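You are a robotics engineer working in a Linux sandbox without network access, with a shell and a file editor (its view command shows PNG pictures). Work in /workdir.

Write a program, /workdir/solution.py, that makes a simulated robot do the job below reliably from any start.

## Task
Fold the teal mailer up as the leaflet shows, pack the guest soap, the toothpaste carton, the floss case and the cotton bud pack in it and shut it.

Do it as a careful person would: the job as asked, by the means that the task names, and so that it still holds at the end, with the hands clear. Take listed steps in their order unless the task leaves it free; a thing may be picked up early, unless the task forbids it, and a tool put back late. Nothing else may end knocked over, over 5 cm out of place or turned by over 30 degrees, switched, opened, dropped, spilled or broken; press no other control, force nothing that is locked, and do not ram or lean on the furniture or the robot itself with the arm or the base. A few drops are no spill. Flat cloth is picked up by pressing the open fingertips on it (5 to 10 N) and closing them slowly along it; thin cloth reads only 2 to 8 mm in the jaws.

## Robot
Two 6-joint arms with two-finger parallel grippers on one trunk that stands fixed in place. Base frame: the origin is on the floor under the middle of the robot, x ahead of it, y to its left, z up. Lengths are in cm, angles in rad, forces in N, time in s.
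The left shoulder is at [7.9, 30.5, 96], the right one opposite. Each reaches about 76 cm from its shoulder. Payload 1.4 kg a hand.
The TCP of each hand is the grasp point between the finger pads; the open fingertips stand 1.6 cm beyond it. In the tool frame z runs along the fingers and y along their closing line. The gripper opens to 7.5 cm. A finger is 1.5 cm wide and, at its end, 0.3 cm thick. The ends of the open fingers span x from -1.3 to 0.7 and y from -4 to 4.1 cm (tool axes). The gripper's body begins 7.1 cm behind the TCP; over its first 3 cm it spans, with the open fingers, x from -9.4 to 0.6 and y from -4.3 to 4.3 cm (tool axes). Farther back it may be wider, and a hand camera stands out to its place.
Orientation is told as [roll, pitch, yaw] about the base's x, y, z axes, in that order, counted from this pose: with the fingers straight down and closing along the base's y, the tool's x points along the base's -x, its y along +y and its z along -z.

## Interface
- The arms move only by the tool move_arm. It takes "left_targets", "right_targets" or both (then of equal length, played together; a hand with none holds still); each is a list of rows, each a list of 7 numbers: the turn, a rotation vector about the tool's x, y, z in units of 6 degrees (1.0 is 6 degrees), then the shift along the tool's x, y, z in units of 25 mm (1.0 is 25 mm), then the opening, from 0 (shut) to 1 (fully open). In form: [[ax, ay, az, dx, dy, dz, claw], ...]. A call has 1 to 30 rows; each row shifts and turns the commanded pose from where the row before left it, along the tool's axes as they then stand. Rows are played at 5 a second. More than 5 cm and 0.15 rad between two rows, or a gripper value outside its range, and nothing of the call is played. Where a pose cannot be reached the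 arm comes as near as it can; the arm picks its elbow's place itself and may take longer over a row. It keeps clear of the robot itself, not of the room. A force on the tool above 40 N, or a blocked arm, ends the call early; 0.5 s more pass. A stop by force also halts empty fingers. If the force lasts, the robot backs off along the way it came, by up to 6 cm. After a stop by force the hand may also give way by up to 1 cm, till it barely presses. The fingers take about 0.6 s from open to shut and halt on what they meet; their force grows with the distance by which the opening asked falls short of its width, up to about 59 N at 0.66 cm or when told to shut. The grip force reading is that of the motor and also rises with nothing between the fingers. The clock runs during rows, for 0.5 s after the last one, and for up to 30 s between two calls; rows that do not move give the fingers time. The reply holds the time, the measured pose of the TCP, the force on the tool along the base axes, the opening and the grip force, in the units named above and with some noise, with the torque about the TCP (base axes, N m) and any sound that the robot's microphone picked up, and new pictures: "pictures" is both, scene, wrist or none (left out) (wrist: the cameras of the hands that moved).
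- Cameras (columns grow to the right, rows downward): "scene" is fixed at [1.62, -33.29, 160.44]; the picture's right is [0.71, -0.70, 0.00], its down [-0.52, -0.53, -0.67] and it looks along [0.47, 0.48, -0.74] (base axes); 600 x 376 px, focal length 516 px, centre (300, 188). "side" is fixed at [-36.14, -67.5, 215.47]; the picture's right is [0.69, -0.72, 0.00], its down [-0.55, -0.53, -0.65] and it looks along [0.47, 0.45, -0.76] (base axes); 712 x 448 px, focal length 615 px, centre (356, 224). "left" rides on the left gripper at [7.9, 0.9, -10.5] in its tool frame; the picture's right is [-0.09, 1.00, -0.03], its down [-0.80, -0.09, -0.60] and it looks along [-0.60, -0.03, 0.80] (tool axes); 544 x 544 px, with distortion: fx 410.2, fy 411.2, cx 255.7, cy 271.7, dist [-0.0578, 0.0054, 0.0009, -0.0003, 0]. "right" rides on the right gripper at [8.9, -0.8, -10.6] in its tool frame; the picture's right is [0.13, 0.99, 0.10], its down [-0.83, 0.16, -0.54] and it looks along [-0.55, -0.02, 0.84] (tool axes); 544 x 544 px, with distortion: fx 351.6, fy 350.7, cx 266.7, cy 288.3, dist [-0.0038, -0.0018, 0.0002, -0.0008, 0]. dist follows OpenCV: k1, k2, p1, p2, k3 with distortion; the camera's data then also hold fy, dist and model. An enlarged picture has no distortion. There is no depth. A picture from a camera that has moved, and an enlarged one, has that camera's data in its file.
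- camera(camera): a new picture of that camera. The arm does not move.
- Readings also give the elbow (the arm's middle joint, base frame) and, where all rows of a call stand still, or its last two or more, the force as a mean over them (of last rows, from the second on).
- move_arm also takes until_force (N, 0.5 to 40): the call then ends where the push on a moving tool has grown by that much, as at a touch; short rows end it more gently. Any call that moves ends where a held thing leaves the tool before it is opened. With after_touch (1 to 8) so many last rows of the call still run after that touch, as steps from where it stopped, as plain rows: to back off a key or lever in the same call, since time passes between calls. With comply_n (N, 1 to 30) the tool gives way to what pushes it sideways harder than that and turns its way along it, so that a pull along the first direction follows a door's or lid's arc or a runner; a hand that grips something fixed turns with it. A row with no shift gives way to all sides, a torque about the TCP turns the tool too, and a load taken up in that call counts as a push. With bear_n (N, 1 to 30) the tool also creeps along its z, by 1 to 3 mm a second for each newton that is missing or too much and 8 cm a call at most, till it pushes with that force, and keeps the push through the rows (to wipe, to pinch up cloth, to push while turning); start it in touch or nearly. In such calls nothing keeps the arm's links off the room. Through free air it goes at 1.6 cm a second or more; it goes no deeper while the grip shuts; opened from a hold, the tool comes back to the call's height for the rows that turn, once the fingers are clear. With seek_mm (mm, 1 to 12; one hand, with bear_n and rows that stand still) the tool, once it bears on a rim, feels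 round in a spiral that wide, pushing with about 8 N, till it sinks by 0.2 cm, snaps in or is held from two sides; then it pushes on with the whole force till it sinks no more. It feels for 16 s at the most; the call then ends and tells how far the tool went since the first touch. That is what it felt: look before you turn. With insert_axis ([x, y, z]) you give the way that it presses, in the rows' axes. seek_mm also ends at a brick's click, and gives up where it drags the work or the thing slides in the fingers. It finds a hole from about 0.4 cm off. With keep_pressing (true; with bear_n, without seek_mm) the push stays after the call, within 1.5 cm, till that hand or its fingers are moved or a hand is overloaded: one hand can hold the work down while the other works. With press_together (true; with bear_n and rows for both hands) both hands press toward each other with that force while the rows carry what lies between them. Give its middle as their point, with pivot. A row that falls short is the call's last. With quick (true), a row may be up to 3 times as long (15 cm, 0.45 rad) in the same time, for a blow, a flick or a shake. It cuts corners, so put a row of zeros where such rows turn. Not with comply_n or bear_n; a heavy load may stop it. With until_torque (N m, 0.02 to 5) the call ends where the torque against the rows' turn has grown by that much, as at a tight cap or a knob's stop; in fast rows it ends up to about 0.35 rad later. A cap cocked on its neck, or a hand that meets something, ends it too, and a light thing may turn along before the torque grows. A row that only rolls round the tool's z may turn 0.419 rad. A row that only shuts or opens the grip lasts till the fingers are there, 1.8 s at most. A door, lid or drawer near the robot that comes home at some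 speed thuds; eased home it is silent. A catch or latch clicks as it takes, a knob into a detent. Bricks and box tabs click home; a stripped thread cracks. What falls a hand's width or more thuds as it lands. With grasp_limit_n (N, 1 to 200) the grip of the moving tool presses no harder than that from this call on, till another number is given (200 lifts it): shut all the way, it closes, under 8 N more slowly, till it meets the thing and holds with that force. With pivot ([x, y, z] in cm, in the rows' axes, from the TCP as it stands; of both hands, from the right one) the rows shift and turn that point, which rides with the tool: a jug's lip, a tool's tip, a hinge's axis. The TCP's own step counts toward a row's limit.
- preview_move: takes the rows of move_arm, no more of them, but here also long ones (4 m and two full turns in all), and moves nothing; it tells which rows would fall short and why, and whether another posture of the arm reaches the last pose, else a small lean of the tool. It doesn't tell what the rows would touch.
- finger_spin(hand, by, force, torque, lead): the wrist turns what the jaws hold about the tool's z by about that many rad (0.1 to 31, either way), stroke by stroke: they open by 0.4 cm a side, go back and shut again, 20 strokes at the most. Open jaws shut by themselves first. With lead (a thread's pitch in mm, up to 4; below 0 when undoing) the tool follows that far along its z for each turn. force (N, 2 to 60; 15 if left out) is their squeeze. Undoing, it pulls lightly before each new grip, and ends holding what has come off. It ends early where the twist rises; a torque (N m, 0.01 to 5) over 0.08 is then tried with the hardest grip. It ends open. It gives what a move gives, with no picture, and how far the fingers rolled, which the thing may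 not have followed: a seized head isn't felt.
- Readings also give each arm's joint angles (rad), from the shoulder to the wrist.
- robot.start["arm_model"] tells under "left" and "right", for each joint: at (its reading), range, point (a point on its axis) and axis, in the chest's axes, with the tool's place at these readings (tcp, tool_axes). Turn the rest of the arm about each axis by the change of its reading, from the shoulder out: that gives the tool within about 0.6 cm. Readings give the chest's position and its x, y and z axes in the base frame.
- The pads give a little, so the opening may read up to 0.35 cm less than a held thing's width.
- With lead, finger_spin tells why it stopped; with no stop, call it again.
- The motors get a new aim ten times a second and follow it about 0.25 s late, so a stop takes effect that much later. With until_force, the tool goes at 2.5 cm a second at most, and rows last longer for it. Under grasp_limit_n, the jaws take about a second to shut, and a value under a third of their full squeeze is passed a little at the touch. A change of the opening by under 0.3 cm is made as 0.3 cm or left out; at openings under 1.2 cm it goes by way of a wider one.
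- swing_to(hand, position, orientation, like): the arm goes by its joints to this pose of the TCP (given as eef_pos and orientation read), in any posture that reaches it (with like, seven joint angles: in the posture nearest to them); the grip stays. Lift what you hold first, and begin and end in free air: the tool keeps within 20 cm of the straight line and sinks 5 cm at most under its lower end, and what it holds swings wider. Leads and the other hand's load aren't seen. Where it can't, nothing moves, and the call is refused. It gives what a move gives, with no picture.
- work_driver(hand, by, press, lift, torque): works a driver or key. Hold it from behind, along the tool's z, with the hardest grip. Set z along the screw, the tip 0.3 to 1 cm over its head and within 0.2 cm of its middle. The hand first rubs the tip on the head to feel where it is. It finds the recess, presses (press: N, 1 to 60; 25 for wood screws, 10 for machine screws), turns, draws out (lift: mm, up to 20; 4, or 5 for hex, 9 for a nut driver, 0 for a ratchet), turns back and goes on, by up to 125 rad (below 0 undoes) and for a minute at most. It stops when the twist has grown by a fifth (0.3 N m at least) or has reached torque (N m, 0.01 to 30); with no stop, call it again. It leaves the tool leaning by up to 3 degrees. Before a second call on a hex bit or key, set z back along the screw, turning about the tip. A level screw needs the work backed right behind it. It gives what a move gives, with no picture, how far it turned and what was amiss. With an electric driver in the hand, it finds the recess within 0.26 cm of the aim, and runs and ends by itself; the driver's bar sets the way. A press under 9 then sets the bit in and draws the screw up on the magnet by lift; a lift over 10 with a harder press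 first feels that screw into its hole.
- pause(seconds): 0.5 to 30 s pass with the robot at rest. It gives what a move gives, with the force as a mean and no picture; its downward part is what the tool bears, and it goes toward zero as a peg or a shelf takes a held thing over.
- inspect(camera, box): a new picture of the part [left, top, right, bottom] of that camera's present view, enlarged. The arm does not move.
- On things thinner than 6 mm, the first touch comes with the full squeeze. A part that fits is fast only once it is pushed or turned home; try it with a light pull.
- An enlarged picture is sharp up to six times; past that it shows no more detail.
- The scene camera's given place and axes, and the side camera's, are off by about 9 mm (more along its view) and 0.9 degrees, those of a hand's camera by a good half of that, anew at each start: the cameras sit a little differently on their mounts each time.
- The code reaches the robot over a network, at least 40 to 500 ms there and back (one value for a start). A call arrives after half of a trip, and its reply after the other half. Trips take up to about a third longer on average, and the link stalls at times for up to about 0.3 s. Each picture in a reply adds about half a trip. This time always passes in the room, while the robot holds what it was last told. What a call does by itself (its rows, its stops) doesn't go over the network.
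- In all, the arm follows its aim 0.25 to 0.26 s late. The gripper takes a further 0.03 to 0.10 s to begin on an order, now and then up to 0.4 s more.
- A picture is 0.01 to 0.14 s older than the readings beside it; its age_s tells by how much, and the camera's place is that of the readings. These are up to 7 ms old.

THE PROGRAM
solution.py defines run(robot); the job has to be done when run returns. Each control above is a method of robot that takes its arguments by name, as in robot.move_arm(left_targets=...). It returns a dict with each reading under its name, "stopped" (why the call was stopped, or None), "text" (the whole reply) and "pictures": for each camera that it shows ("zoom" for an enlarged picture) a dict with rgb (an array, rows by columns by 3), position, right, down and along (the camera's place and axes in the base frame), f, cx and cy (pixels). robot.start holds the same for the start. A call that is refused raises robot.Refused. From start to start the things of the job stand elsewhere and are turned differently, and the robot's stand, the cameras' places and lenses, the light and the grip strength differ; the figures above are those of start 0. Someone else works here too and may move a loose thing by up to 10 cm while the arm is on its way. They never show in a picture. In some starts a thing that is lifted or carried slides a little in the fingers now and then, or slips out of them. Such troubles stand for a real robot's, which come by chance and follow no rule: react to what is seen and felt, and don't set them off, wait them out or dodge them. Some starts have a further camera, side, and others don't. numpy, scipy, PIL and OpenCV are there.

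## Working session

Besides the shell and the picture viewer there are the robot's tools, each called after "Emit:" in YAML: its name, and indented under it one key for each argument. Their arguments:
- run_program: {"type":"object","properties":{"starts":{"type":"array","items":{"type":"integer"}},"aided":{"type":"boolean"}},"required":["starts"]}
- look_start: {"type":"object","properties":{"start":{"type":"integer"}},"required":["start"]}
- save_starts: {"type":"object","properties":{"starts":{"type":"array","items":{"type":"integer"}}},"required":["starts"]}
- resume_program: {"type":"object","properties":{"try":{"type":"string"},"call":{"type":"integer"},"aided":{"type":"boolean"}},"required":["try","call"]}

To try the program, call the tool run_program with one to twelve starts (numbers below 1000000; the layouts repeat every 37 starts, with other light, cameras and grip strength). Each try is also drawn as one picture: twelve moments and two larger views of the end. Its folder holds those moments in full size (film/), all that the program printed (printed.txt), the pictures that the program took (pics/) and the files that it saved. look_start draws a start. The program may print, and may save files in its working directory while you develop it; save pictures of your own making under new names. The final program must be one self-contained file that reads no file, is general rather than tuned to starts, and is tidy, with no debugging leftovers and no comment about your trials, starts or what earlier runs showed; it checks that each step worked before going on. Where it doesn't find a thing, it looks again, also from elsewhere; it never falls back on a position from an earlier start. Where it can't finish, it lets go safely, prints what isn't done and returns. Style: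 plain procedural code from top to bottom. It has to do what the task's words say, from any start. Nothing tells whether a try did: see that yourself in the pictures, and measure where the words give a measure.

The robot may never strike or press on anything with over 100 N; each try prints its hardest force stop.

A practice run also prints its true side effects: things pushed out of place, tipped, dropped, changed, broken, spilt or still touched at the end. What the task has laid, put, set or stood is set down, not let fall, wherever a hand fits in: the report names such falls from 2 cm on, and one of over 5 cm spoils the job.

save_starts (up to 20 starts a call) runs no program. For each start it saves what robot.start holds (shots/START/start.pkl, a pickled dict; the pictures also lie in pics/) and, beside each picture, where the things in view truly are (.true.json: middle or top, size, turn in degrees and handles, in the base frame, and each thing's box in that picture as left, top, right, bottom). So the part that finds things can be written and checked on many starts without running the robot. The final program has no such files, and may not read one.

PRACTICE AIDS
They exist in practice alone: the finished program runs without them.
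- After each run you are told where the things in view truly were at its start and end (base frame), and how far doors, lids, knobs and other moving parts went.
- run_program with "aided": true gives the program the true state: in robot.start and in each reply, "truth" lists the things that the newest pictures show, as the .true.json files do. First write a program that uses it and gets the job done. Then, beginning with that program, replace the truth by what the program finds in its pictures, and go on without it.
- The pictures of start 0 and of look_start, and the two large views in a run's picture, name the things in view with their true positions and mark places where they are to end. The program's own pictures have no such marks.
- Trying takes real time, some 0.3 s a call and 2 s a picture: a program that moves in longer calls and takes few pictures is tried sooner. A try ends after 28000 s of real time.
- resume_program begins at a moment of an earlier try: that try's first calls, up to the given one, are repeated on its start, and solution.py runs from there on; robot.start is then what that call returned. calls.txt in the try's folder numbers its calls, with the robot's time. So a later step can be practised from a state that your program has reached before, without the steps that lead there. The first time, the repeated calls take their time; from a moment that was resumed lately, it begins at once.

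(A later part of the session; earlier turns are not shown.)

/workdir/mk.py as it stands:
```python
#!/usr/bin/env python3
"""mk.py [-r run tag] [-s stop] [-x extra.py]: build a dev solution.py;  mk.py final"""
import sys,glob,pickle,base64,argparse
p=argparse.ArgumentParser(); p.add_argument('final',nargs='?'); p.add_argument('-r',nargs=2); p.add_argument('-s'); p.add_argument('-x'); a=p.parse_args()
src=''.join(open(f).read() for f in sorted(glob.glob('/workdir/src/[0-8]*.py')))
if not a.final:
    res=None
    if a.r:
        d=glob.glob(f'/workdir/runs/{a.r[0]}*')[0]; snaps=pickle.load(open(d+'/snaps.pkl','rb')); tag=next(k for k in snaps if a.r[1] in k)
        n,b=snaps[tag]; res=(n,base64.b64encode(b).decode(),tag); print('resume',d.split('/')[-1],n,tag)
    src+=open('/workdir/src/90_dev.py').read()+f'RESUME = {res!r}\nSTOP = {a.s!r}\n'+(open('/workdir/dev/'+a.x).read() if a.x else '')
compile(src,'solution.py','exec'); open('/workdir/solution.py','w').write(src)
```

Emit:
resume_program:
  try: "087_start75"
  call: 595
  aided: true

```text
start 75: the program ran to its end; ended at 1323 s after 24 calls; force stops 0; side effects: kit box front is still touched; kit box left dust is still touched; picture: runs/094_start75/film.png
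truly, at the start (base frame, cm): teal mailer middle [41.0, 2.6, 73.8], turned 106.0 degrees; guest soap middle [32.4, 30.6, 74.7], turned -125.0 degrees; teal mailer inside top [40.6, 2.5, 74.0], turned 106.0 degrees; toothpaste carton middle [33.4, -33.6, 74.7], turned -135.0 degrees; floss case middle [56.9, -26.4, 74.5], turned 49.0 degrees; cotton bud pack middle [34.5, 47.4, 74.6], turned 163.0 degrees; teal mailer right wall top middle [36.5, 18.8, 73.8], turned to 0.0 degrees (shut 90.0, open 0.0); teal mailer right inner wall middle [35.6, 22.0, 73.8], turned to 0.0 degrees (shut 90.0, open 0.0); teal mailer right outer wall middle [37.4, 15.6, 73.8], turned to -0.0 degrees (shut 90.0, open 0.0); teal mailer right back ear middle [29.1, 12.4, 73.8], turned to 0.0 degrees (shut 90.0, open 0.0); teal mailer right front ear middle [46.1, 17.2, 73.8], turned to -0.0 degrees (shut 90.0, open 0.0); teal mailer left lid wing middle [26.9, -13.2, 73.8], turned to 0.0 degrees (shut 90.0, open 0.0); teal mailer lid middle [23.9, -2.1, 73.8], turned to -0.0 degrees (shut 90.0, open 0.0); teal mailer right lid wing middle [20.7, 8.9, 73.8], turned to 0.0 degrees (shut 90.0, open 0.0); teal mailer back wall middle [32.3, 0.2, 73.8], turned to -0.0 degrees (shut 90.0, open 0.0); teal mailer left back ear middle [35.9, -11.9, 73.8], turned to 0.0 degrees (shut 90.0, open 0.0)
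truly, at the end (base frame, cm): teal mailer middle [41.3, 0.2, 73.8], turned -90.0 degrees; guest soap middle [44.0, 4.6, 75.0], turned 91.0 degrees; teal mailer inside top [41.7, 0.2, 74.0], turned -90.0 degrees; toothpaste carton middle [39.1, 3.2, 75.0], turned -90.0 degrees; floss case middle [39.0, -4.7, 74.8], turned -177.0 degrees; cotton bud pack middle [44.4, -3.6, 74.9], turned 90.0 degrees; teal mailer front wall middle [35.3, 0.2, 76.8], turned to 89.5 degrees (shut 90.0, open 0.0); teal mailer right front ear middle [38.0, -9.8, 76.8], turned to 89.5 degrees (shut 90.0, open 0.0); teal mailer left lid wing middle [47.2, 11.6, 85.8], turned to -0.3 degrees (shut 90.0, open 0.0); teal mailer right wall top middle [41.3, -9.8, 79.9], turned to 89.5 degrees (shut 90.0, open 0.0); teal mailer right outer wall middle [41.3, -10.2, 76.9], turned to 89.5 degrees (shut 90.0, open 0.0); teal mailer lid middle [47.2, 0.2, 85.7], turned to -1.6 degrees (shut 90.0, open 0.0); teal mailer tuck flap middle [44.7, 0.2, 92.2], turned to 74.3 degrees (shut 90.0, open 0.0); teal mailer back wall middle [47.1, 0.2, 76.9], turned to 90.8 degrees (shut 90.0, open 0.0); teal mailer right lid wing middle [44.9, -8.8, 85.8], turned to 94.5 degrees (shut 90.0, open 0.0); teal mailer left front ear middle [38.0, 10.2, 76.8], turned to 89.5 degrees (shut 90.0, open 0.0)
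truly, parts that move: teal mailer right wall top turns from 90 (shut) to 0 (open) degrees: 0 at the start, 0 to 89.5 on the way, 89.5 at the end; teal mailer right inner wall turns from 90 (shut) to 0 (open) degrees: 0 at the start, 0 to 89.8 on the way, 89.8 at the end; teal mailer right outer wall turns from 90 (shut) to 0 (open) degrees: -0 at the start, -0 to 89.6 on the way, 89.5 at the end; teal mailer right back ear turns from 90 (shut) to 0 (open) degrees: 0 at the start, 0 to 89.5 on the way, 89.5 at the end; teal mailer right front ear turns from 90 (shut) to 0 (open) degrees: -0 at the start, -0 to 89.5 on the way, 89.5 at the end; teal mailer left lid wing turns from 90 (shut) to 0 (open) degrees: 0 at the start, -0.3 to 12.1 on the way, -0.3 at the end; teal mailer lid turns from 90 (shut) to 0 (open) degrees: -0 at the start, -19.2 to 14.5 on the way, -1.6 at the end; teal mailer right lid wing turns from 90 (shut) to 0 (open) degrees: 0 at the start, 0 to 94.6 on the way, 94.5 at the end
(1.1, 0, 0.9) 6.6 11.2 12.1 8.4 11.2 4.6 3.6 -0.3 lesc q0.51 at 41.6,-0.1,-90 moved 0.1,0.6,-0 err -0.0,0.0,-0 
calls 619 pics 4 real 76 retries []
```

```bash
cd /workdir && ./mk.py && wc solution.py && ls runs | tail -5 && wc -l src/*
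```

```text
  2487  15794 118987 solution.py
090_start85
091_start85
092_start75
093_start75
094_start75
   115 src/10_geom.py
   115 src/20_arm.py
   142 src/30_move.py
    72 src/40_see.py
    73 src/50_model.py
   158 src/55_room.py
   258 src/60_calib.py
    52 src/62_views.py
   200 src/64_track.py
   160 src/66_things.py
   154 src/70_touch.py
   323 src/72_handle.py
   131 src/80_walls.py
   158 src/82_sides.py
    73 src/83_pack.py
    94 src/84_lid.py
    87 src/88_job.py
   120 src/90_dev.py
  2485 total
```

Emit:
run_program:
  starts: [75,78,79,85,76,77,80,81,82,84,86,87]
  aided: true

```text
start 75: the program ran to its end; ended at 1556 s after 769 calls; force stops 0; side effects: none; picture: runs/095_start75/film.png
truly, at the start (base frame, cm): teal mailer middle [41.0, 2.6, 73.8], turned 106.0 degrees; guest soap middle [32.4, 30.6, 74.7], turned -125.0 degrees; teal mailer inside top [40.6, 2.5, 74.0], turned 106.0 degrees; toothpaste carton middle [33.4, -33.6, 74.7], turned -135.0 degrees; floss case middle [56.9, -26.4, 74.5], turned 49.0 degrees; cotton bud pack middle [34.5, 47.4, 74.6], turned 163.0 degrees; teal mailer right wall top middle [36.5, 18.8, 73.8], turned to 0.0 degrees (shut 90.0, open 0.0); teal mailer right inner wall middle [35.6, 22.0, 73.8], turned to 0.0 degrees (shut 90.0, open 0.0); teal mailer right outer wall middle [37.4, 15.6, 73.8], turned to -0.0 degrees (shut 90.0, open 0.0); teal mailer right back ear middle [29.1, 12.4, 73.8], turned to 0.0 degrees (shut 90.0, open 0.0); teal mailer right front ear middle [46.1, 17.2, 73.8], turned to -0.0 degrees (shut 90.0, open 0.0); teal mailer left lid wing middle [26.9, -13.2, 73.8], turned to 0.0 degrees (shut 90.0, open 0.0); teal mailer lid middle [23.9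, -2.1, 73.8], turned to -0.0 degrees (shut 90.0, open 0.0); teal mailer right lid wing middle [20.7, 8.9, 73.8], turned to 0.0 degrees (shut 90.0, open 0.0); teal mailer back wall middle [32.3, 0.2, 73.8], turned to -0.0 degrees (shut 90.0, open 0.0); teal mailer left back ear middle [35.9, -11.9, 73.8], turned to 0.0 degrees (shut 90.0, open 0.0)
truly, at the end (base frame, cm): teal mailer middle [38.9, 1.2, 73.8], turned -89.0 degrees; guest soap middle [41.7, 5.6, 75.0], turned 92.0 degrees; teal mailer inside top [39.3, 1.2, 74.0], turned -89.0 degrees; toothpaste carton middle [37.0, 4.0, 75.0], turned -90.0 degrees; floss case middle [36.7, -3.6, 74.8], turned -175.0 degrees; cotton bud pack middle [42.3, -2.4, 74.9], turned 91.0 degrees
truly, parts that move: teal mailer right wall top turns from 90 (shut) to 0 (open) degrees: 0 at the start, -0.4 to 98.6 on the way, 89 at the end; teal mailer right inner wall turns from 90 (shut) to 0 (open) degrees: 0 at the start, 0 to 110.7 on the way, 90.3 at the end; teal mailer right outer wall turns from 90 (shut) to 0 (open) degrees: -0 at the start, -0 to 90.4 on the way, 89.5 at the end; teal mailer right back ear turns from 90 (shut) to 0 (open) degrees: 0 at the start, -18.9 to 172 on the way, 89.5 at the end; teal mailer right front ear turns from 90 (shut) to 0 (open) degrees: -0 at the start, -27.9 to 171.9 on the way, 89.5 at the end; teal mailer left lid wing turns from 90 (shut) to 0 (open) degrees: 0 at the start, 0 to 172 on the way, 93.9 at the end; teal mailer lid turns from 90 (shut) to 0 (open) degrees: -0 at the start, -33.9 to 91.3 on the way, 91.3 at the end; teal mailer right lid wing turns from 90 (shut) to 0 (open) degrees: 0 at the start, 0 to 172 on the way, 94.4 at the end
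The mailer is folded, packed and shut.
calls 769 pics 202 real 1524 retries []

start 78: the program ran to its end; ended at 1424 s after 733 calls; force stops 0; side effects: none; picture: runs/095_start78/film.png
truly, at the start (base frame, cm): teal mailer middle [42.2, 13.3, 75.0], turned -91.0 degrees; guest soap middle [52.5, 41.4, 75.9], turned -129.0 degrees; teal mailer inside top [42.6, 13.3, 75.2], turned -91.0 degrees; toothpaste carton middle [29.4, 35.4, 75.9], turned 96.0 degrees; floss case middle [65.0, -5.2, 75.7], turned -96.0 degrees; cotton bud pack middle [51.6, -16.7, 75.8], turned 21.0 degrees; teal mailer left front ear middle [33.5, 26.0, 75.0], turned to -0.0 degrees (shut 90.0, open 0.0); teal mailer front wall middle [33.3, 13.4, 75.0], turned to 0.0 degrees (shut 90.0, open 0.0); teal mailer left outer wall middle [42.4, 26.7, 75.0], turned to -0.0 degrees (shut 90.0, open 0.0); teal mailer left wall top middle [42.4, 30.0, 75.0], turned to 0.0 degrees (shut 90.0, open 0.0); teal mailer left inner wall middle [42.4, 33.4, 75.0], turned to 0.0 degrees (shut 90.0, open 0.0); teal mailer left back ear middle [51.2, 25.8, 75.0], turned to 0.0 degrees (shut 90.0, open 0.0); teal mailer back wall middle [51.2, 13.2, 75.0], turned to -0.0 degrees (shut 90.0, open 0.0); teal mailer right front ear middle [33.3, 0.7, 75.0], turned to -0.0 degrees (shut 90.0, open 0.0); teal mailer right outer wall middle [42.1, -0.1, 75.0], turned to -0.0 degrees (shut 90.0, open 0.0); teal mailer left lid wing middle [60.2, 24.5, 75.0], turned to 0.0 degrees (shut 90.0, open 0.0)
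truly, at the end (base frame, cm): teal mailer middle [40.4, -0.3, 75.0], turned -90.0 degrees; guest soap middle [43.5, 4.2, 76.2], turned 90.0 degrees; teal mailer inside top [40.8, -0.3, 75.2], turned -90.0 degrees; toothpaste carton middle [38.7, 2.5, 76.2], turned -88.0 degrees; floss case middle [37.9, -5.2, 76.0], turned -3.0 degrees; cotton bud pack middle [43.6, -3.8, 76.1], turned 89.0 degrees
truly, parts that move: teal mailer left front ear turns from 90 (shut) to 0 (open) degrees: -0 at the start, -27.9 to 172 on the way, 89.5 at the end; teal mailer front wall turns from 90 (shut) to 0 (open) degrees: 0 at the start, 0 to 146.6 on the way, 89.4 at the end; teal mailer left outer wall turns from 90 (shut) to 0 (open) degrees: -0 at the start, -0 to 90.4 on the way, 89.5 at the end; teal mailer left wall top turns from 90 (shut) to 0 (open) degrees: 0 at the start, 0 to 94.2 on the way, 88.6 at the end; teal mailer left inner wall turns from 90 (shut) to 0 (open) degrees: 0 at the start, 0 to 110.6 on the way, 90.7 at the end; teal mailer left back ear turns from 90 (shut) to 0 (open) degrees: 0 at the start, -24.3 to 172 on the way, 89.5 at the end; teal mailer back wall turns from 90 (shut) to 0 (open) degrees: -0 at the start, -0 to 145 on the way, 91.3 at the end; teal mailer right front ear turns from 90 (shut) to 0 (open) degrees: -0 at the start, -27.9 to 172 on the way, 89.5 at the end
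The mailer is folded, packed and shut.
calls 733 pics 194 real 1412 retries []

start 79: the program ran to its end; ended at 1473 s after 748 calls; force stops 0; side effects: none; picture: runs/095_start79/film.png
truly, at the start (base frame, cm): teal mailer middle [47.9, 13.7, 73.8], turned -173.0 degrees; guest soap middle [43.8, 33.0, 74.6], turned -107.0 degrees; teal mailer inside top [48.0, 13.3, 73.9], turned -173.0 degrees; toothpaste carton middle [36.7, 49.1, 74.6], turned -56.0 degrees; floss case middle [31.4, -7.9, 74.5], turned 111.0 degrees; cotton bud pack middle [65.1, -17.0, 74.5], turned 30.0 degrees; teal mailer right back ear middle [36.5, 3.4, 73.8], turned to 0.0 degrees (shut 90.0, open 0.0); teal mailer right inner wall middle [28.0, 11.2, 73.8], turned to 0.0 degrees (shut 90.0, open 0.0); teal mailer right lid wing middle [38.8, -5.4, 73.8], turned to 0.0 degrees (shut 90.0, open 0.0); teal mailer right wall top middle [31.3, 11.6, 73.8], turned to -0.0 degrees (shut 90.0, open 0.0); teal mailer right outer wall middle [34.6, 12.0, 73.8], turned to -0.0 degrees (shut 90.0, open 0.0); teal mailer right front ear middle [34.3, 20.9, 73.8], turned to -0.0 degrees (shut 90.0, open 0.0); teal mailer back wall middle [49.1, 4.8, 73.8], turned to -0.0 degrees (shut 90.0, open 0.0); teal mailer lid middle [50.2, -3.9, 73.8], turned to -0.0 degrees (shut 90.0, open 0.0); teal mailer front wall middle [46.8, 22.6, 73.8], turned to 0.0 degrees (shut 90.0, open 0.0); teal mailer tuck flap middle [51.2, -12.3, 73.8], turned to -0.0 degrees (shut 90.0, open 0.0)
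truly, at the end (base frame, cm): teal mailer middle [40.3, 0.0, 73.8], turned -90.0 degrees; guest soap middle [43.2, 3.9, 74.9], turned 90.0 degrees; teal mailer inside top [40.7, 0.0, 73.9], turned -90.0 degrees; toothpaste carton middle [38.5, 2.7, 74.9], turned -90.0 degrees; floss case middle [37.4, -5.1, 74.8], turned 178.0 degrees; cotton bud pack middle [43.2, -4.4, 74.8], turned 88.0 degrees
truly, parts that move: teal mailer right back ear turns from 90 (shut) to 0 (open) degrees: 0 at the start, -28.4 to 172 on the way, 89.5 at the end; teal mailer right inner wall turns from 90 (shut) to 0 (open) degrees: 0 at the start, 0 to 108.5 on the way, 90.7 at the end; teal mailer right lid wing turns from 90 (shut) to 0 (open) degrees: 0 at the start, -1.3 to 172 on the way, 94.2 at the end; teal mailer right wall top turns from 90 (shut) to 0 (open) degrees: -0 at the start, -0 to 98.9 on the way, 88.6 at the end; teal mailer right outer wall turns from 90 (shut) to 0 (open) degrees: -0 at the start, -0 to 90.4 on the way, 89.5 at the end; teal mailer right front ear turns from 90 (shut) to 0 (open) degrees: -0 at the start, -40.2 to 171.9 on the way, 89.5 at the end; teal mailer back wall turns from 90 (shut) to 0 (open) degrees: -0 at the start, -0 to 147.1 on the way, 91.3 at the end; teal mailer lid turns from 90 (shut) to 0 (open) degrees: -0 at the start, -39.7 to 91.5 on the way, 91.4 at the end
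The mailer is folded, packed and shut.
calls 748 pics 194 real 1415 retries ['set the guest soap aside', 'pack the guest soap']

start 85: the program ran to its end; ended at 1725 s after 737 calls; force stops 0; side effects: none; picture: runs/095_start85/film.png
truly, at the start (base frame, cm): teal mailer middle [40.8, 15.2, 74.6], turned -96.0 degrees; guest soap middle [52.3, -12.4, 75.4], turned 160.0 degrees; teal mailer inside top [41.2, 15.1, 74.7], turned -96.0 degrees; toothpaste carton middle [52.0, 52.0, 75.4], turned 142.0 degrees; floss case middle [30.3, -14.5, 75.3], turned 41.0 degrees; cotton bud pack middle [31.4, 42.5, 75.3], turned -15.0 degrees; teal mailer right front ear middle [30.6, 3.6, 74.6], turned to -0.0 degrees (shut 90.0, open 0.0); teal mailer right outer wall middle [39.3, 1.9, 74.6], turned to -0.0 degrees (shut 90.0, open 0.0); teal mailer left front ear middle [33.4, 28.7, 74.6], turned to -0.0 degrees (shut 90.0, open 0.0); teal mailer right wall top middle [38.9, -1.5, 74.6], turned to 0.0 degrees (shut 90.0, open 0.0); teal mailer right inner wall middle [38.5, -4.8, 74.6], turned to 0.0 degrees (shut 90.0, open 0.0); teal mailer front wall middle [31.9, 16.2, 74.6], turned to 0.0 degrees (shut 90.0, open 0.0); teal mailer left wall top middle [42.7, 31.9, 74.6], turned to -0.0 degrees (shut 90.0, open 0.0); teal mailer left inner wall middle [43.0, 35.2, 74.6], turned to -0.0 degrees (shut 90.0, open 0.0); teal mailer left outer wall middle [42.3, 28.5, 74.6], turned to -0.0 degrees (shut 90.0, open 0.0); teal mailer right back ear middle [48.1, 1.7, 74.6], turned to -0.0 degrees (shut 90.0, open 0.0)
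truly, at the end (base frame, cm): teal mailer middle [40.4, -0.4, 74.6], turned -90.0 degrees; guest soap middle [43.1, 3.6, 75.7], turned -90.0 degrees; teal mailer inside top [40.8, -0.4, 74.7], turned -90.0 degrees; toothpaste carton middle [38.4, 1.8, 75.7], turned 91.0 degrees; floss case middle [37.9, -5.7, 75.6], turned -177.0 degrees; cotton bud pack middle [43.6, -4.6, 75.6], turned -91.0 degrees
truly, parts that move: teal mailer right front ear turns from 90 (shut) to 0 (open) degrees: -0 at the start, -27.9 to 171.9 on the way, 89.5 at the end; teal mailer right outer wall turns from 90 (shut) to 0 (open) degrees: -0 at the start, -0 to 90.5 on the way, 89.5 at the end; teal mailer left front ear turns from 90 (shut) to 0 (open) degrees: -0 at the start, -27.9 to 171.9 on the way, 89.5 at the end; teal mailer right wall top turns from 90 (shut) to 0 (open) degrees: 0 at the start, -0.2 to 98.1 on the way, 88.6 at the end; teal mailer right inner wall turns from 90 (shut) to 0 (open) degrees: 0 at the start, 0 to 110.4 on the way, 90.7 at the end; teal mailer front wall turns from 90 (shut) to 0 (open) degrees: 0 at the start, 0 to 146.8 on the way, 89.4 at the end; teal mailer left wall top turns from 90 (shut) to 0 (open) degrees: -0 at the start, -0 to 98.6 on the way, 93.8 at the end; teal mailer left inner wall turns from 90 (shut) to 0 (open) degrees: -0 at the start, -0 to 109.2 on the way, 85.5 at the end
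The mailer is folded, packed and shut.
calls 737 pics 199 real 1625 retries ['pack the floss case']

start 76: the program ran to its end; ended at 1454 s after 738 calls; force stops 1, the hardest at 167 N; side effects: none; picture: runs/095_start76/film.png
truly, at the start (base frame, cm): teal mailer middle [44.3, 0.1, 73.8], turned -86.0 degrees; guest soap middle [57.4, 19.9, 74.6], turned 105.0 degrees; teal mailer inside top [44.7, 0.2, 73.9], turned -86.0 degrees; toothpaste carton middle [43.6, 29.6, 74.6], turned 152.0 degrees; floss case middle [37.9, -30.4, 74.5], turned 31.0 degrees; cotton bud pack middle [35.0, -24.1, 74.5], turned -172.0 degrees; teal mailer left front ear middle [34.6, 12.1, 73.8], turned to -0.0 degrees (shut 90.0, open 0.0); teal mailer front wall middle [35.4, -0.5, 73.8], turned to 0.0 degrees (shut 90.0, open 0.0); teal mailer right front ear middle [36.3, -13.0, 73.8], turned to -0.0 degrees (shut 90.0, open 0.0); teal mailer left outer wall middle [43.3, 13.5, 73.8], turned to -0.0 degrees (shut 90.0, open 0.0); teal mailer left wall top middle [43.1, 16.9, 73.8], turned to 0.0 degrees (shut 90.0, open 0.0); teal mailer right wall top middle [45.4, -16.6, 73.8], turned to 0.0 degrees (shut 90.0, open 0.0); teal mailer right outer wall middle [45.2, -13.2, 73.8], turned to -0.0 degrees (shut 90.0, open 0.0); teal mailer right inner wall middle [45.6, -19.9, 73.8], turned to 0.0 degrees (shut 90.0, open 0.0); teal mailer left inner wall middle [42.9, 20.2, 73.8], turned to 0.0 degrees (shut 90.0, open 0.0); teal mailer left back ear middle [52.2, 13.3, 73.8], turned to 0.0 degrees (shut 90.0, open 0.0)
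truly, at the end (base frame, cm): teal mailer middle [40.8, -0.1, 73.8], turned -90.0 degrees; guest soap middle [43.6, 4.1, 74.9], turned 92.0 degrees; teal mailer inside top [41.2, -0.1, 73.9], turned -90.0 degrees; toothpaste carton middle [38.9, 2.6, 74.9], turned 92.0 degrees; floss case middle [38.7, -4.9, 74.8], turned 90.0 degrees; cotton bud pack middle [44.2, -4.1, 74.8], turned -89.0 degrees
truly, parts that move: teal mailer left front ear turns from 90 (shut) to 0 (open) degrees: -0 at the start, -22.5 to 171.4 on the way, 89.5 at the end; teal mailer front wall turns from 90 (shut) to 0 (open) degrees: 0 at the start, 0 to 144.4 on the way, 89.3 at the end; teal mailer right front ear turns from 90 (shut) to 0 (open) degrees: -0 at the start, -22.5 to 171.9 on the way, 89.5 at the end; teal mailer left outer wall turns from 90 (shut) to 0 (open) degrees: -0 at the start, -0 to 90.5 on the way, 89.5 at the end; teal mailer left wall top turns from 90 (shut) to 0 (open) degrees: 0 at the start, 0 to 98.2 on the way, 88.6 at the end; teal mailer right wall top turns from 90 (shut) to 0 (open) degrees: 0 at the start, -0.2 to 99.2 on the way, 90 at the end; teal mailer right outer wall turns from 90 (shut) to 0 (open) degrees: -0 at the start, -0 to 90.4 on the way, 89.5 at the end; teal mailer right inner wall turns from 90 (shut) to 0 (open) degrees: 0 at the start, -0.1 to 108.1 on the way, 89.4 at the end
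The mailer is folded, packed and shut.
calls 738 pics 191 real 1426 retries ['lock the left side']

start 77: the program ran to its end; ended at 1652 s after 773 calls; force stops 0; side effects: none; picture: runs/095_start77/film.png
truly, at the start (base frame, cm): teal mailer middle [39.7, -1.1, 73.2], turned -119.0 degrees; guest soap middle [22.7, 35.7, 74.0], turned 25.0 degrees; teal mailer inside top [40.0, -1.3, 73.3], turned -119.0 degrees; toothpaste carton middle [40.9, -28.2, 74.0], turned 98.0 degrees; floss case middle [23.8, -25.5, 73.9], turned 95.0 degrees; cotton bud pack middle [46.6, 29.8, 73.9], turned -55.0 degrees; teal mailer right outer wall middle [33.2, -12.8, 73.2], turned to -0.0 degrees (shut 90.0, open 0.0); teal mailer right front ear middle [25.8, -7.9, 73.2], turned to -0.0 degrees (shut 90.0, open 0.0); teal mailer right wall top middle [31.5, -15.8, 73.2], turned to 0.0 degrees (shut 90.0, open 0.0); teal mailer right inner wall middle [29.9, -18.7, 73.2], turned to 0.0 degrees (shut 90.0, open 0.0); teal mailer front wall middle [31.9, 3.2, 73.2], turned to 0.0 degrees (shut 90.0, open 0.0); teal mailer right back ear middle [41.3, -16.4, 73.2], turned to 0.0 degrees (shut 90.0, open 0.0); teal mailer left front ear middle [38.1, 14.2, 73.2], turned to -0.0 degrees (shut 90.0, open 0.0); teal mailer back wall middle [47.5, -5.5, 73.2], turned to -0.0 degrees (shut 90.0, open 0.0); teal mailer left wall top middle [47.8, 13.6, 73.2], turned to 0.0 degrees (shut 90.0, open 0.0); teal mailer left outer wall middle [46.2, 10.6, 73.2], turned to -0.0 degrees (shut 90.0, open 0.0)
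truly, at the end (base frame, cm): teal mailer middle [39.6, -0.2, 73.2], turned -90.0 degrees; guest soap middle [42.3, 4.2, 74.3], turned -88.0 degrees; teal mailer inside top [40.0, -0.2, 73.3], turned -90.0 degrees; toothpaste carton middle [37.6, 2.8, 74.3], turned -91.0 degrees; floss case middle [37.2, -4.9, 74.2], turned 95.0 degrees; cotton bud pack middle [42.8, -3.8, 74.2], turned -89.0 degrees
truly, parts that move: teal mailer right outer wall turns from 90 (shut) to 0 (open) degrees: -0 at the start, -0 to 90.5 on the way, 89.6 at the end; teal mailer right front ear turns from 90 (shut) to 0 (open) degrees: -0 at the start, -27.9 to 172 on the way, 89.5 at the end; teal mailer right wall top turns from 90 (shut) to 0 (open) degrees: 0 at the start, -0.1 to 99 on the way, 91.3 at the end; teal mailer right inner wall turns from 90 (shut) to 0 (open) degrees: 0 at the start, 0 to 110.6 on the way, 88 at the end; teal mailer front wall turns from 90 (shut) to 0 (open) degrees: 0 at the start, 0 to 146.9 on the way, 89.4 at the end; teal mailer right back ear turns from 90 (shut) to 0 (open) degrees: 0 at the start, -33.6 to 172 on the way, 89.5 at the end; teal mailer left front ear turns from 90 (shut) to 0 (open) degrees: -0 at the start, -27.9 to 171.9 on the way, 89.5 at the end; teal mailer back wall turns from 90 (shut) to 0 (open) degrees: -0 at the start, -0 to 148.2 on the way, 91.3 at the end
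The mailer is folded, packed and shut.
calls 773 pics 203 real 1566 retries []

start 80: the program ran to its end; ended at 1477 s after 681 calls; force stops 0; side effects: none; picture: runs/095_start80/film.png
truly, at the start (base frame, cm): teal mailer middle [44.5, 4.7, 73.3], turned -155.0 degrees; guest soap middle [64.9, -36.7, 74.2], turned 57.0 degrees; teal mailer inside top [44.7, 4.3, 73.5], turned -155.0 degrees; toothpaste carton middle [60.5, 33.5, 74.2], turned -46.0 degrees; floss case middle [32.0, 24.9, 74.0], turned -123.0 degrees; cotton bud pack middle [34.7, -20.1, 74.1], turned 63.0 degrees; teal mailer right front ear middle [29.4, 7.4, 73.3], turned to -0.0 degrees (shut 90.0, open 0.0); teal mailer front wall middle [40.8, 12.8, 73.3], turned to 0.0 degrees (shut 90.0, open 0.0); teal mailer right outer wall middle [32.4, -0.9, 73.3], turned to -0.0 degrees (shut 90.0, open 0.0); teal mailer right wall top middle [29.3, -2.4, 73.3], turned to -0.0 degrees (shut 90.0, open 0.0); teal mailer right inner wall middle [26.3, -3.8, 73.3], turned to -0.0 degrees (shut 90.0, open 0.0); teal mailer right back ear middle [36.8, -8.6, 73.3], turned to 0.0 degrees (shut 90.0, open 0.0); teal mailer right lid wing middle [41.6, -16.3, 73.3], turned to 0.0 degrees (shut 90.0, open 0.0); teal mailer left front ear middle [52.3, 18.0, 73.3], turned to -0.0 degrees (shut 90.0, open 0.0); teal mailer back wall middle [48.3, -3.4, 73.3], turned to -0.0 degrees (shut 90.0, open 0.0); teal mailer left outer wall middle [56.7, 10.4, 73.3], turned to -0.0 degrees (shut 90.0, open 0.0)
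truly, at the end (base frame, cm): teal mailer middle [41.8, 0.9, 73.3], turned -81.0 degrees; guest soap middle [36.2, -50.8, 74.2], turned -179.0 degrees; teal mailer inside top [42.2, 1.0, 73.5], turned -81.0 degrees; toothpaste carton middle [55.9, 40.2, 74.2], turned 0.0 degrees; floss case middle [42.3, 40.3, 74.0], turned -90.0 degrees; cotton bud pack middle [42.0, -40.7, 74.1], turned 0.0 degrees
truly, parts that move: teal mailer right front ear turns from 90 (shut) to 0 (open) degrees: -0 at the start, -27.9 to 172 on the way, 89.2 at the end; teal mailer front wall turns from 90 (shut) to 0 (open) degrees: 0 at the start, 0 to 146.9 on the way, 90 at the end; teal mailer right outer wall turns from 90 (shut) to 0 (open) degrees: -0 at the start, -0 to 90.5 on the way, 89.6 at the end; teal mailer right wall top turns from 90 (shut) to 0 (open) degrees: -0 at the start, -0 to 61.2 on the way, 34.8 at the end; teal mailer right inner wall turns from 90 (shut) to 0 (open) degrees: -0 at the start, -0 to 136.9 on the way, 78.7 at the end; teal mailer right back ear turns from 90 (shut) to 0 (open) degrees: 0 at the start, -29.6 to 170.9 on the way, 89.2 at the end; teal mailer right lid wing turns from 90 (shut) to 0 (open) degrees: 0 at the start, 0 to 0.1 on the way, 0.1 at the end; teal mailer left front ear turns from 90 (shut) to 0 (open) degrees: -0 at the start, -27.9 to 171.9 on the way, 89.5 at the end
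Not finished: could not lock the right side: it does not come right. The steps after that are not done either.
calls 681 pics 135 real 1634 retries ['lock the right side', 'lock the right side', 'lock the right side']

start 81: the program ran to its end; ended at 1587 s after 738 calls; force stops 0; side effects: none; picture: runs/095_start81/film.png
truly, at the start (base frame, cm): teal mailer middle [53.6, 22.6, 74.5], turned 102.0 degrees; guest soap middle [31.4, 46.7, 75.3], turned 175.0 degrees; teal mailer inside top [53.2, 22.5, 74.6], turned 102.0 degrees; toothpaste carton middle [42.5, 53.1, 75.3], turned 51.0 degrees; floss case middle [45.2, -21.1, 75.2], turned 87.0 degrees; cotton bud pack middle [58.1, -30.1, 75.2], turned 29.0 degrees; teal mailer right lid wing middle [33.8, 30.3, 74.5], turned to 0.0 degrees (shut 90.0, open 0.0); teal mailer lid middle [36.2, 19.1, 74.5], turned to -0.0 degrees (shut 90.0, open 0.0); teal mailer tuck flap middle [28.0, 17.4, 74.5], turned to -0.0 degrees (shut 90.0, open 0.0); teal mailer right back ear middle [42.4, 33.2, 74.5], turned to 0.0 degrees (shut 90.0, open 0.0); teal mailer back wall middle [44.8, 20.8, 74.5], turned to -0.0 degrees (shut 90.0, open 0.0); teal mailer left lid wing middle [38.4, 7.8, 74.5], turned to 0.0 degrees (shut 90.0, open 0.0); teal mailer right outer wall middle [50.9, 35.7, 74.5], turned to -0.0 degrees (shut 90.0, open 0.0); teal mailer left back ear middle [47.5, 8.5, 74.5], turned to 0.0 degrees (shut 90.0, open 0.0); teal mailer right wall top middle [50.3, 39.1, 74.5], turned to 0.0 degrees (shut 90.0, open 0.0); teal mailer right inner wall middle [49.6, 42.3, 74.5], turned to 0.0 degrees (shut 90.0, open 0.0)
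truly, at the end (base frame, cm): teal mailer middle [41.3, -0.4, 74.5], turned -90.0 degrees; guest soap middle [44.2, 3.7, 75.6], turned 89.0 degrees; teal mailer inside top [41.7, -0.4, 74.6], turned -90.0 degrees; toothpaste carton middle [39.3, 2.5, 75.6], turned -89.0 degrees; floss case middle [39.0, -5.4, 75.5], turned -179.0 degrees; cotton bud pack middle [44.5, -4.3, 75.5], turned 90.0 degrees
truly, parts that move: teal mailer right lid wing turns from 90 (shut) to 0 (open) degrees: 0 at the start, 0 to 172 on the way, 94.7 at the end; teal mailer lid turns from 90 (shut) to 0 (open) degrees: -0 at the start, -41.4 to 91.1 on the way, 91.1 at the end; teal mailer tuck flap turns from 90 (shut) to 0 (open) degrees: -0 at the start, -0 to 136.2 on the way, 88.5 at the end; teal mailer right back ear turns from 90 (shut) to 0 (open) degrees: 0 at the start, -27.9 to 170.4 on the way, 89.5 at the end; teal mailer back wall turns from 90 (shut) to 0 (open) degrees: -0 at the start, -0 to 146.9 on the way, 91.2 at the end; teal mailer left lid wing turns from 90 (shut) to 0 (open) degrees: 0 at the start, 0 to 172 on the way, 94.4 at the end; teal mailer right outer wall turns from 90 (shut) to 0 (open) degrees: -0 at the start, -0 to 90.4 on the way, 89.6 at the end; teal mailer left back ear turns from 90 (shut) to 0 (open) degrees: 0 at the start, -13.6 to 172 on the way, 89.5 at the end
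The mailer is folded, packed and shut.
calls 738 pics 199 real 1534 retries ['pack the floss case']

start 82: the program ran to its end; ended at 1528 s after 718 calls; force stops 0; side effects: none; picture: runs/095_start82/film.png
truly, at the start (base frame, cm): teal mailer middle [49.4, 14.0, 74.4], turned 142.0 degrees; guest soap middle [40.9, -20.2, 75.3], turned -59.0 degrees; teal mailer inside top [49.2, 13.7, 74.6], turned 142.0 degrees; toothpaste carton middle [36.3, 43.4, 75.3], turned -149.0 degrees; floss case middle [45.3, 42.0, 75.1], turned -38.0 degrees; cotton bud pack middle [48.6, -14.8, 75.2], turned -143.0 degrees; teal mailer tuck flap middle [33.2, -6.5, 74.4], turned to -0.0 degrees (shut 90.0, open 0.0); teal mailer right inner wall middle [33.7, 26.5, 74.4], turned to 0.0 degrees (shut 90.0, open 0.0); teal mailer right wall top middle [36.3, 24.4, 74.4], turned to 0.0 degrees (shut 90.0, open 0.0); teal mailer right front ear middle [45.0, 28.7, 74.4], turned to -0.0 degrees (shut 90.0, open 0.0); teal mailer right outer wall middle [38.9, 22.3, 74.4], turned to -0.0 degrees (shut 90.0, open 0.0); teal mailer lid middle [38.4, 0.1, 74.4], turned to -0.0 degrees (shut 90.0, open 0.0); teal mailer right lid wing middle [29.4, 7.1, 74.4], turned to 0.0 degrees (shut 90.0, open 0.0); teal mailer right back ear middle [34.1, 14.9, 74.4], turned to 0.0 degrees (shut 90.0, open 0.0); teal mailer front wall middle [55.0, 21.0, 74.4], turned to 0.0 degrees (shut 90.0, open 0.0); teal mailer left lid wing middle [47.3, -7.1, 74.4], turned to 0.0 degrees (shut 90.0, open 0.0)
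truly, at the end (base frame, cm): teal mailer middle [42.4, -0.1, 74.4], turned -90.0 degrees; guest soap middle [45.2, 4.0, 75.6], turned 91.0 degrees; teal mailer inside top [42.8, -0.1, 74.6], turned -90.0 degrees; toothpaste carton middle [40.4, 2.9, 75.6], turned 91.0 degrees; floss case middle [40.1, -5.7, 75.4], turned 180.0 degrees; cotton bud pack middle [45.6, -3.9, 75.5], turned -89.0 degrees
truly, parts that move: teal mailer tuck flap turns from 90 (shut) to 0 (open) degrees: -0 at the start, -0 to 135.7 on the way, 88.5 at the end; teal mailer right inner wall turns from 90 (shut) to 0 (open) degrees: 0 at the start, 0 to 110.1 on the way, 89.7 at the end; teal mailer right wall top turns from 90 (shut) to 0 (open) degrees: 0 at the start, 0 to 98.9 on the way, 89.7 at the end; teal mailer right front ear turns from 90 (shut) to 0 (open) degrees: -0 at the start, -18.5 to 172 on the way, 89.5 at the end; teal mailer right outer wall turns from 90 (shut) to 0 (open) degrees: -0 at the start, -0 to 90.5 on the way, 89.5 at the end; teal mailer lid turns from 90 (shut) to 0 (open) degrees: -0 at the start, -37.4 to 91.1 on the way, 91.1 at the end; teal mailer right lid wing turns from 90 (shut) to 0 (open) degrees: 0 at the start, 0 to 172 on the way, 95 at the end; teal mailer right back ear turns from 90 (shut) to 0 (open) degrees: 0 at the start, -23.9 to 172 on the way, 89.5 at the end
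The mailer is folded, packed and shut.
calls 718 pics 189 real 1489 retries []

start 84: the program ran to its end; ended at 1488 s after 759 calls; force stops 0; side effects: none; picture: runs/095_start84/film.png
truly, at the start (base frame, cm): teal mailer middle [46.2, 5.8, 75.0], turned -115.0 degrees; guest soap middle [65.4, 37.4, 75.8], turned 102.0 degrees; teal mailer inside top [46.6, 5.6, 75.1], turned -115.0 degrees; toothpaste carton middle [57.7, -21.8, 75.8], turned 95.0 degrees; floss case middle [70.6, -29.8, 75.7], turned 63.0 degrees; cotton bud pack middle [48.1, 37.0, 75.7], turned -121.0 degrees; teal mailer left front ear middle [43.6, 20.9, 75.0], turned to -0.0 degrees (shut 90.0, open 0.0); teal mailer front wall middle [38.2, 9.6, 75.0], turned to 0.0 degrees (shut 90.0, open 0.0); teal mailer left outer wall middle [52.0, 17.9, 75.0], turned to -0.0 degrees (shut 90.0, open 0.0); teal mailer left wall top middle [53.4, 20.9, 75.0], turned to 0.0 degrees (shut 90.0, open 0.0); teal mailer left inner wall middle [54.8, 23.9, 75.0], turned to 0.0 degrees (shut 90.0, open 0.0); teal mailer right front ear middle [32.9, -1.9, 75.0], turned to -0.0 degrees (shut 90.0, open 0.0); teal mailer left back ear middle [59.6, 13.4, 75.0], turned to 0.0 degrees (shut 90.0, open 0.0); teal mailer back wall middle [54.3, 1.9, 75.0], turned to -0.0 degrees (shut 90.0, open 0.0); teal mailer right outer wall middle [40.5, -6.4, 75.0], turned to -0.0 degrees (shut 90.0, open 0.0); teal mailer right wall top middle [39.1, -9.4, 75.0], turned to 0.0 degrees (shut 90.0, open 0.0)
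truly, at the end (base frame, cm): teal mailer middle [40.9, -0.7, 75.0], turned -90.0 degrees; guest soap middle [43.4, 3.7, 76.1], turned 91.0 degrees; teal mailer inside top [41.3, -0.7, 75.1], turned -90.0 degrees; toothpaste carton middle [38.4, 2.4, 76.1], turned -92.0 degrees; floss case middle [38.5, -5.4, 76.0], turned -178.0 degrees; cotton bud pack middle [44.0, -4.3, 76.0], turned 90.0 degrees
truly, parts that move: teal mailer left front ear turns from 90 (shut) to 0 (open) degrees: -0 at the start, -43.1 to 170.2 on the way, 89.5 at the end; teal mailer front wall turns from 90 (shut) to 0 (open) degrees: 0 at the start, 0 to 150.5 on the way, 89.4 at the end; teal mailer left outer wall turns from 90 (shut) to 0 (open) degrees: -0 at the start, -0 to 90.4 on the way, 89.5 at the end; teal mailer left wall top turns from 90 (shut) to 0 (open) degrees: 0 at the start, -0.4 to 98.8 on the way, 89.5 at the end; teal mailer left inner wall turns from 90 (shut) to 0 (open) degrees: 0 at the start, 0 to 110.9 on the way, 89.8 at the end; teal mailer right front ear turns from 90 (shut) to 0 (open) degrees: -0 at the start, -43.1 to 172 on the way, 89.5 at the end; teal mailer left back ear turns from 90 (shut) to 0 (open) degrees: 0 at the start, -36.6 to 172 on the way, 89.5 at the end; teal mailer back wall turns from 90 (shut) to 0 (open) degrees: -0 at the start, -0 to 148.9 on the way, 91.1 at the end
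The mailer is folded, packed and shut.
calls 759 pics 193 real 1427 retries ['set the guest soap aside']

start 86: the program ran to its end; ended at 1608 s after 763 calls; force stops 0; side effects: none; picture: runs/095_start86/film.png
truly, at the start (base frame, cm): teal mailer middle [43.4, -0.2, 73.6], turned -156.0 degrees; guest soap middle [31.8, -34.0, 74.5], turned 145.0 degrees; teal mailer inside top [43.6, -0.5, 73.8], turned -156.0 degrees; toothpaste carton middle [44.9, 27.2, 74.5], turned 177.0 degrees; floss case middle [40.2, -30.4, 74.3], turned -172.0 degrees; cotton bud pack middle [28.5, 38.1, 74.4], turned 172.0 degrees; teal mailer right lid wing middle [40.1, -21.1, 73.6], turned to 0.0 degrees (shut 90.0, open 0.0); teal mailer right back ear middle [35.4, -13.3, 73.6], turned to 0.0 degrees (shut 90.0, open 0.0); teal mailer front wall middle [39.8, 8.0, 73.6], turned to 0.0 degrees (shut 90.0, open 0.0); teal mailer lid middle [50.5, -16.4, 73.6], turned to -0.0 degrees (shut 90.0, open 0.0); teal mailer back wall middle [47.0, -8.4, 73.6], turned to -0.0 degrees (shut 90.0, open 0.0); teal mailer right front ear middle [28.3, 2.8, 73.6], turned to -0.0 degrees (shut 90.0, open 0.0); teal mailer right outer wall middle [31.1, -5.6, 73.6], turned to -0.0 degrees (shut 90.0, open 0.0); teal mailer left front ear middle [51.4, 13.0, 73.6], turned to -0.0 degrees (shut 90.0, open 0.0); teal mailer tuck flap middle [53.9, -24.1, 73.6], turned to -0.0 degrees (shut 90.0, open 0.0); teal mailer right wall top middle [28.0, -6.9, 73.6], turned to 0.0 degrees (shut 90.0, open 0.0)
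truly, at the end (base frame, cm): teal mailer middle [41.1, 0.0, 73.6], turned -90.0 degrees; guest soap middle [43.8, 4.4, 74.8], turned -89.0 degrees; teal mailer inside top [41.5, 0.0, 73.8], turned -90.0 degrees; toothpaste carton middle [39.0, 3.0, 74.8], turned 91.0 degrees; floss case middle [37.1, -4.9, 75.9], turned -100.0 degrees; cotton bud pack middle [44.3, -3.7, 74.7], turned 92.0 degrees
truly, parts that move: teal mailer right lid wing turns from 90 (shut) to 0 (open) degrees: 0 at the start, -8.9 to 172 on the way, 95.4 at the end; teal mailer right back ear turns from 90 (shut) to 0 (open) degrees: 0 at the start, -29.5 to 172 on the way, 89.5 at the end; teal mailer front wall turns from 90 (shut) to 0 (open) degrees: 0 at the start, 0 to 146.9 on the way, 89.3 at the end; teal mailer lid turns from 90 (shut) to 0 (open) degrees: -0 at the start, -43.8 to 91.1 on the way, 90.9 at the end; teal mailer back wall turns from 90 (shut) to 0 (open) degrees: -0 at the start, -0 to 147.3 on the way, 91.1 at the end; teal mailer right front ear turns from 90 (shut) to 0 (open) degrees: -0 at the start, -27.9 to 172 on the way, 89.5 at the end; teal mailer right outer wall turns from 90 (shut) to 0 (open) degrees: -0 at the start, -0 to 90.5 on the way, 89.6 at the end; teal mailer left front ear turns from 90 (shut) to 0 (open) degrees: -0 at the start, -27.9 to 171.9 on the way, 89.7 at the end
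The mailer is folded, packed and shut.
calls 763 pics 194 real 1589 retries ['fold the back wall', 'fold the back wall']

start 87: the program ran to its end; ended at 1604 s after 729 calls; force stops 0; side effects: none; picture: runs/095_start87/film.png
truly, at the start (base frame, cm): teal mailer middle [38.6, -5.8, 73.5], turned -102.0 degrees; guest soap middle [58.6, 24.4, 74.3], turned 3.0 degrees; teal mailer inside top [39.0, -5.9, 73.6], turned -102.0 degrees; toothpaste carton middle [52.8, -42.7, 74.3], turned 146.0 degrees; floss case middle [55.1, -30.3, 74.2], turned 95.0 degrees; cotton bud pack middle [34.8, 28.8, 74.2], turned 159.0 degrees; teal mailer left front ear middle [32.6, 8.4, 73.5], turned to -0.0 degrees (shut 90.0, open 0.0); teal mailer front wall middle [29.9, -4.0, 73.5], turned to 0.0 degrees (shut 90.0, open 0.0); teal mailer left outer wall middle [41.4, 7.3, 73.5], turned to -0.0 degrees (shut 90.0, open 0.0); teal mailer left wall top middle [42.1, 10.6, 73.5], turned to 0.0 degrees (shut 90.0, open 0.0); teal mailer left inner wall middle [42.7, 13.9, 73.5], turned to 0.0 degrees (shut 90.0, open 0.0); teal mailer right front ear middle [27.4, -16.3, 73.5], turned to -0.0 degrees (shut 90.0, open 0.0); teal mailer left back ear middle [49.8, 4.7, 73.5], turned to 0.0 degrees (shut 90.0, open 0.0); teal mailer right inner wall middle [34.4, -25.5, 73.5], turned to 0.0 degrees (shut 90.0, open 0.0); teal mailer back wall middle [47.4, -7.6, 73.5], turned to -0.0 degrees (shut 90.0, open 0.0); teal mailer right outer wall middle [35.8, -18.9, 73.5], turned to -0.0 degrees (shut 90.0, open 0.0)
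truly, at the end (base frame, cm): teal mailer middle [41.0, -0.1, 73.5], turned -90.0 degrees; guest soap middle [43.8, 4.3, 74.6], turned -87.0 degrees; teal mailer inside top [41.4, -0.1, 73.6], turned -90.0 degrees; toothpaste carton middle [39.0, 2.6, 74.6], turned -91.0 degrees; floss case middle [38.8, -5.3, 74.5], turned -176.0 degrees; cotton bud pack middle [44.2, -4.0, 74.5], turned 90.0 degrees
truly, parts that move: teal mailer left front ear turns from 90 (shut) to 0 (open) degrees: -0 at the start, -30.9 to 172 on the way, 89.5 at the end; teal mailer front wall turns from 90 (shut) to 0 (open) degrees: 0 at the start, 0 to 147.6 on the way, 89.3 at the end; teal mailer left outer wall turns from 90 (shut) to 0 (open) degrees: -0 at the start, -0 to 90.4 on the way, 89.5 at the end; teal mailer left wall top turns from 90 (shut) to 0 (open) degrees: 0 at the start, -0.3 to 98.2 on the way, 89.2 at the end; teal mailer left inner wall turns from 90 (shut) to 0 (open) degrees: 0 at the start, 0 to 110.8 on the way, 90.1 at the end; teal mailer right front ear turns from 90 (shut) to 0 (open) degrees: -0 at the start, -30.9 to 172 on the way, 89.5 at the end; teal mailer left back ear turns from 90 (shut) to 0 (open) degrees: 0 at the start, -13.7 to 172 on the way, 89.5 at the end; teal mailer right inner wall turns from 90 (shut) to 0 (open) degrees: 0 at the start, 0 to 110.5 on the way, 89.6 at the end
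The mailer is folded, packed and shut.
calls 729 pics 181 real 1545 retries []
```

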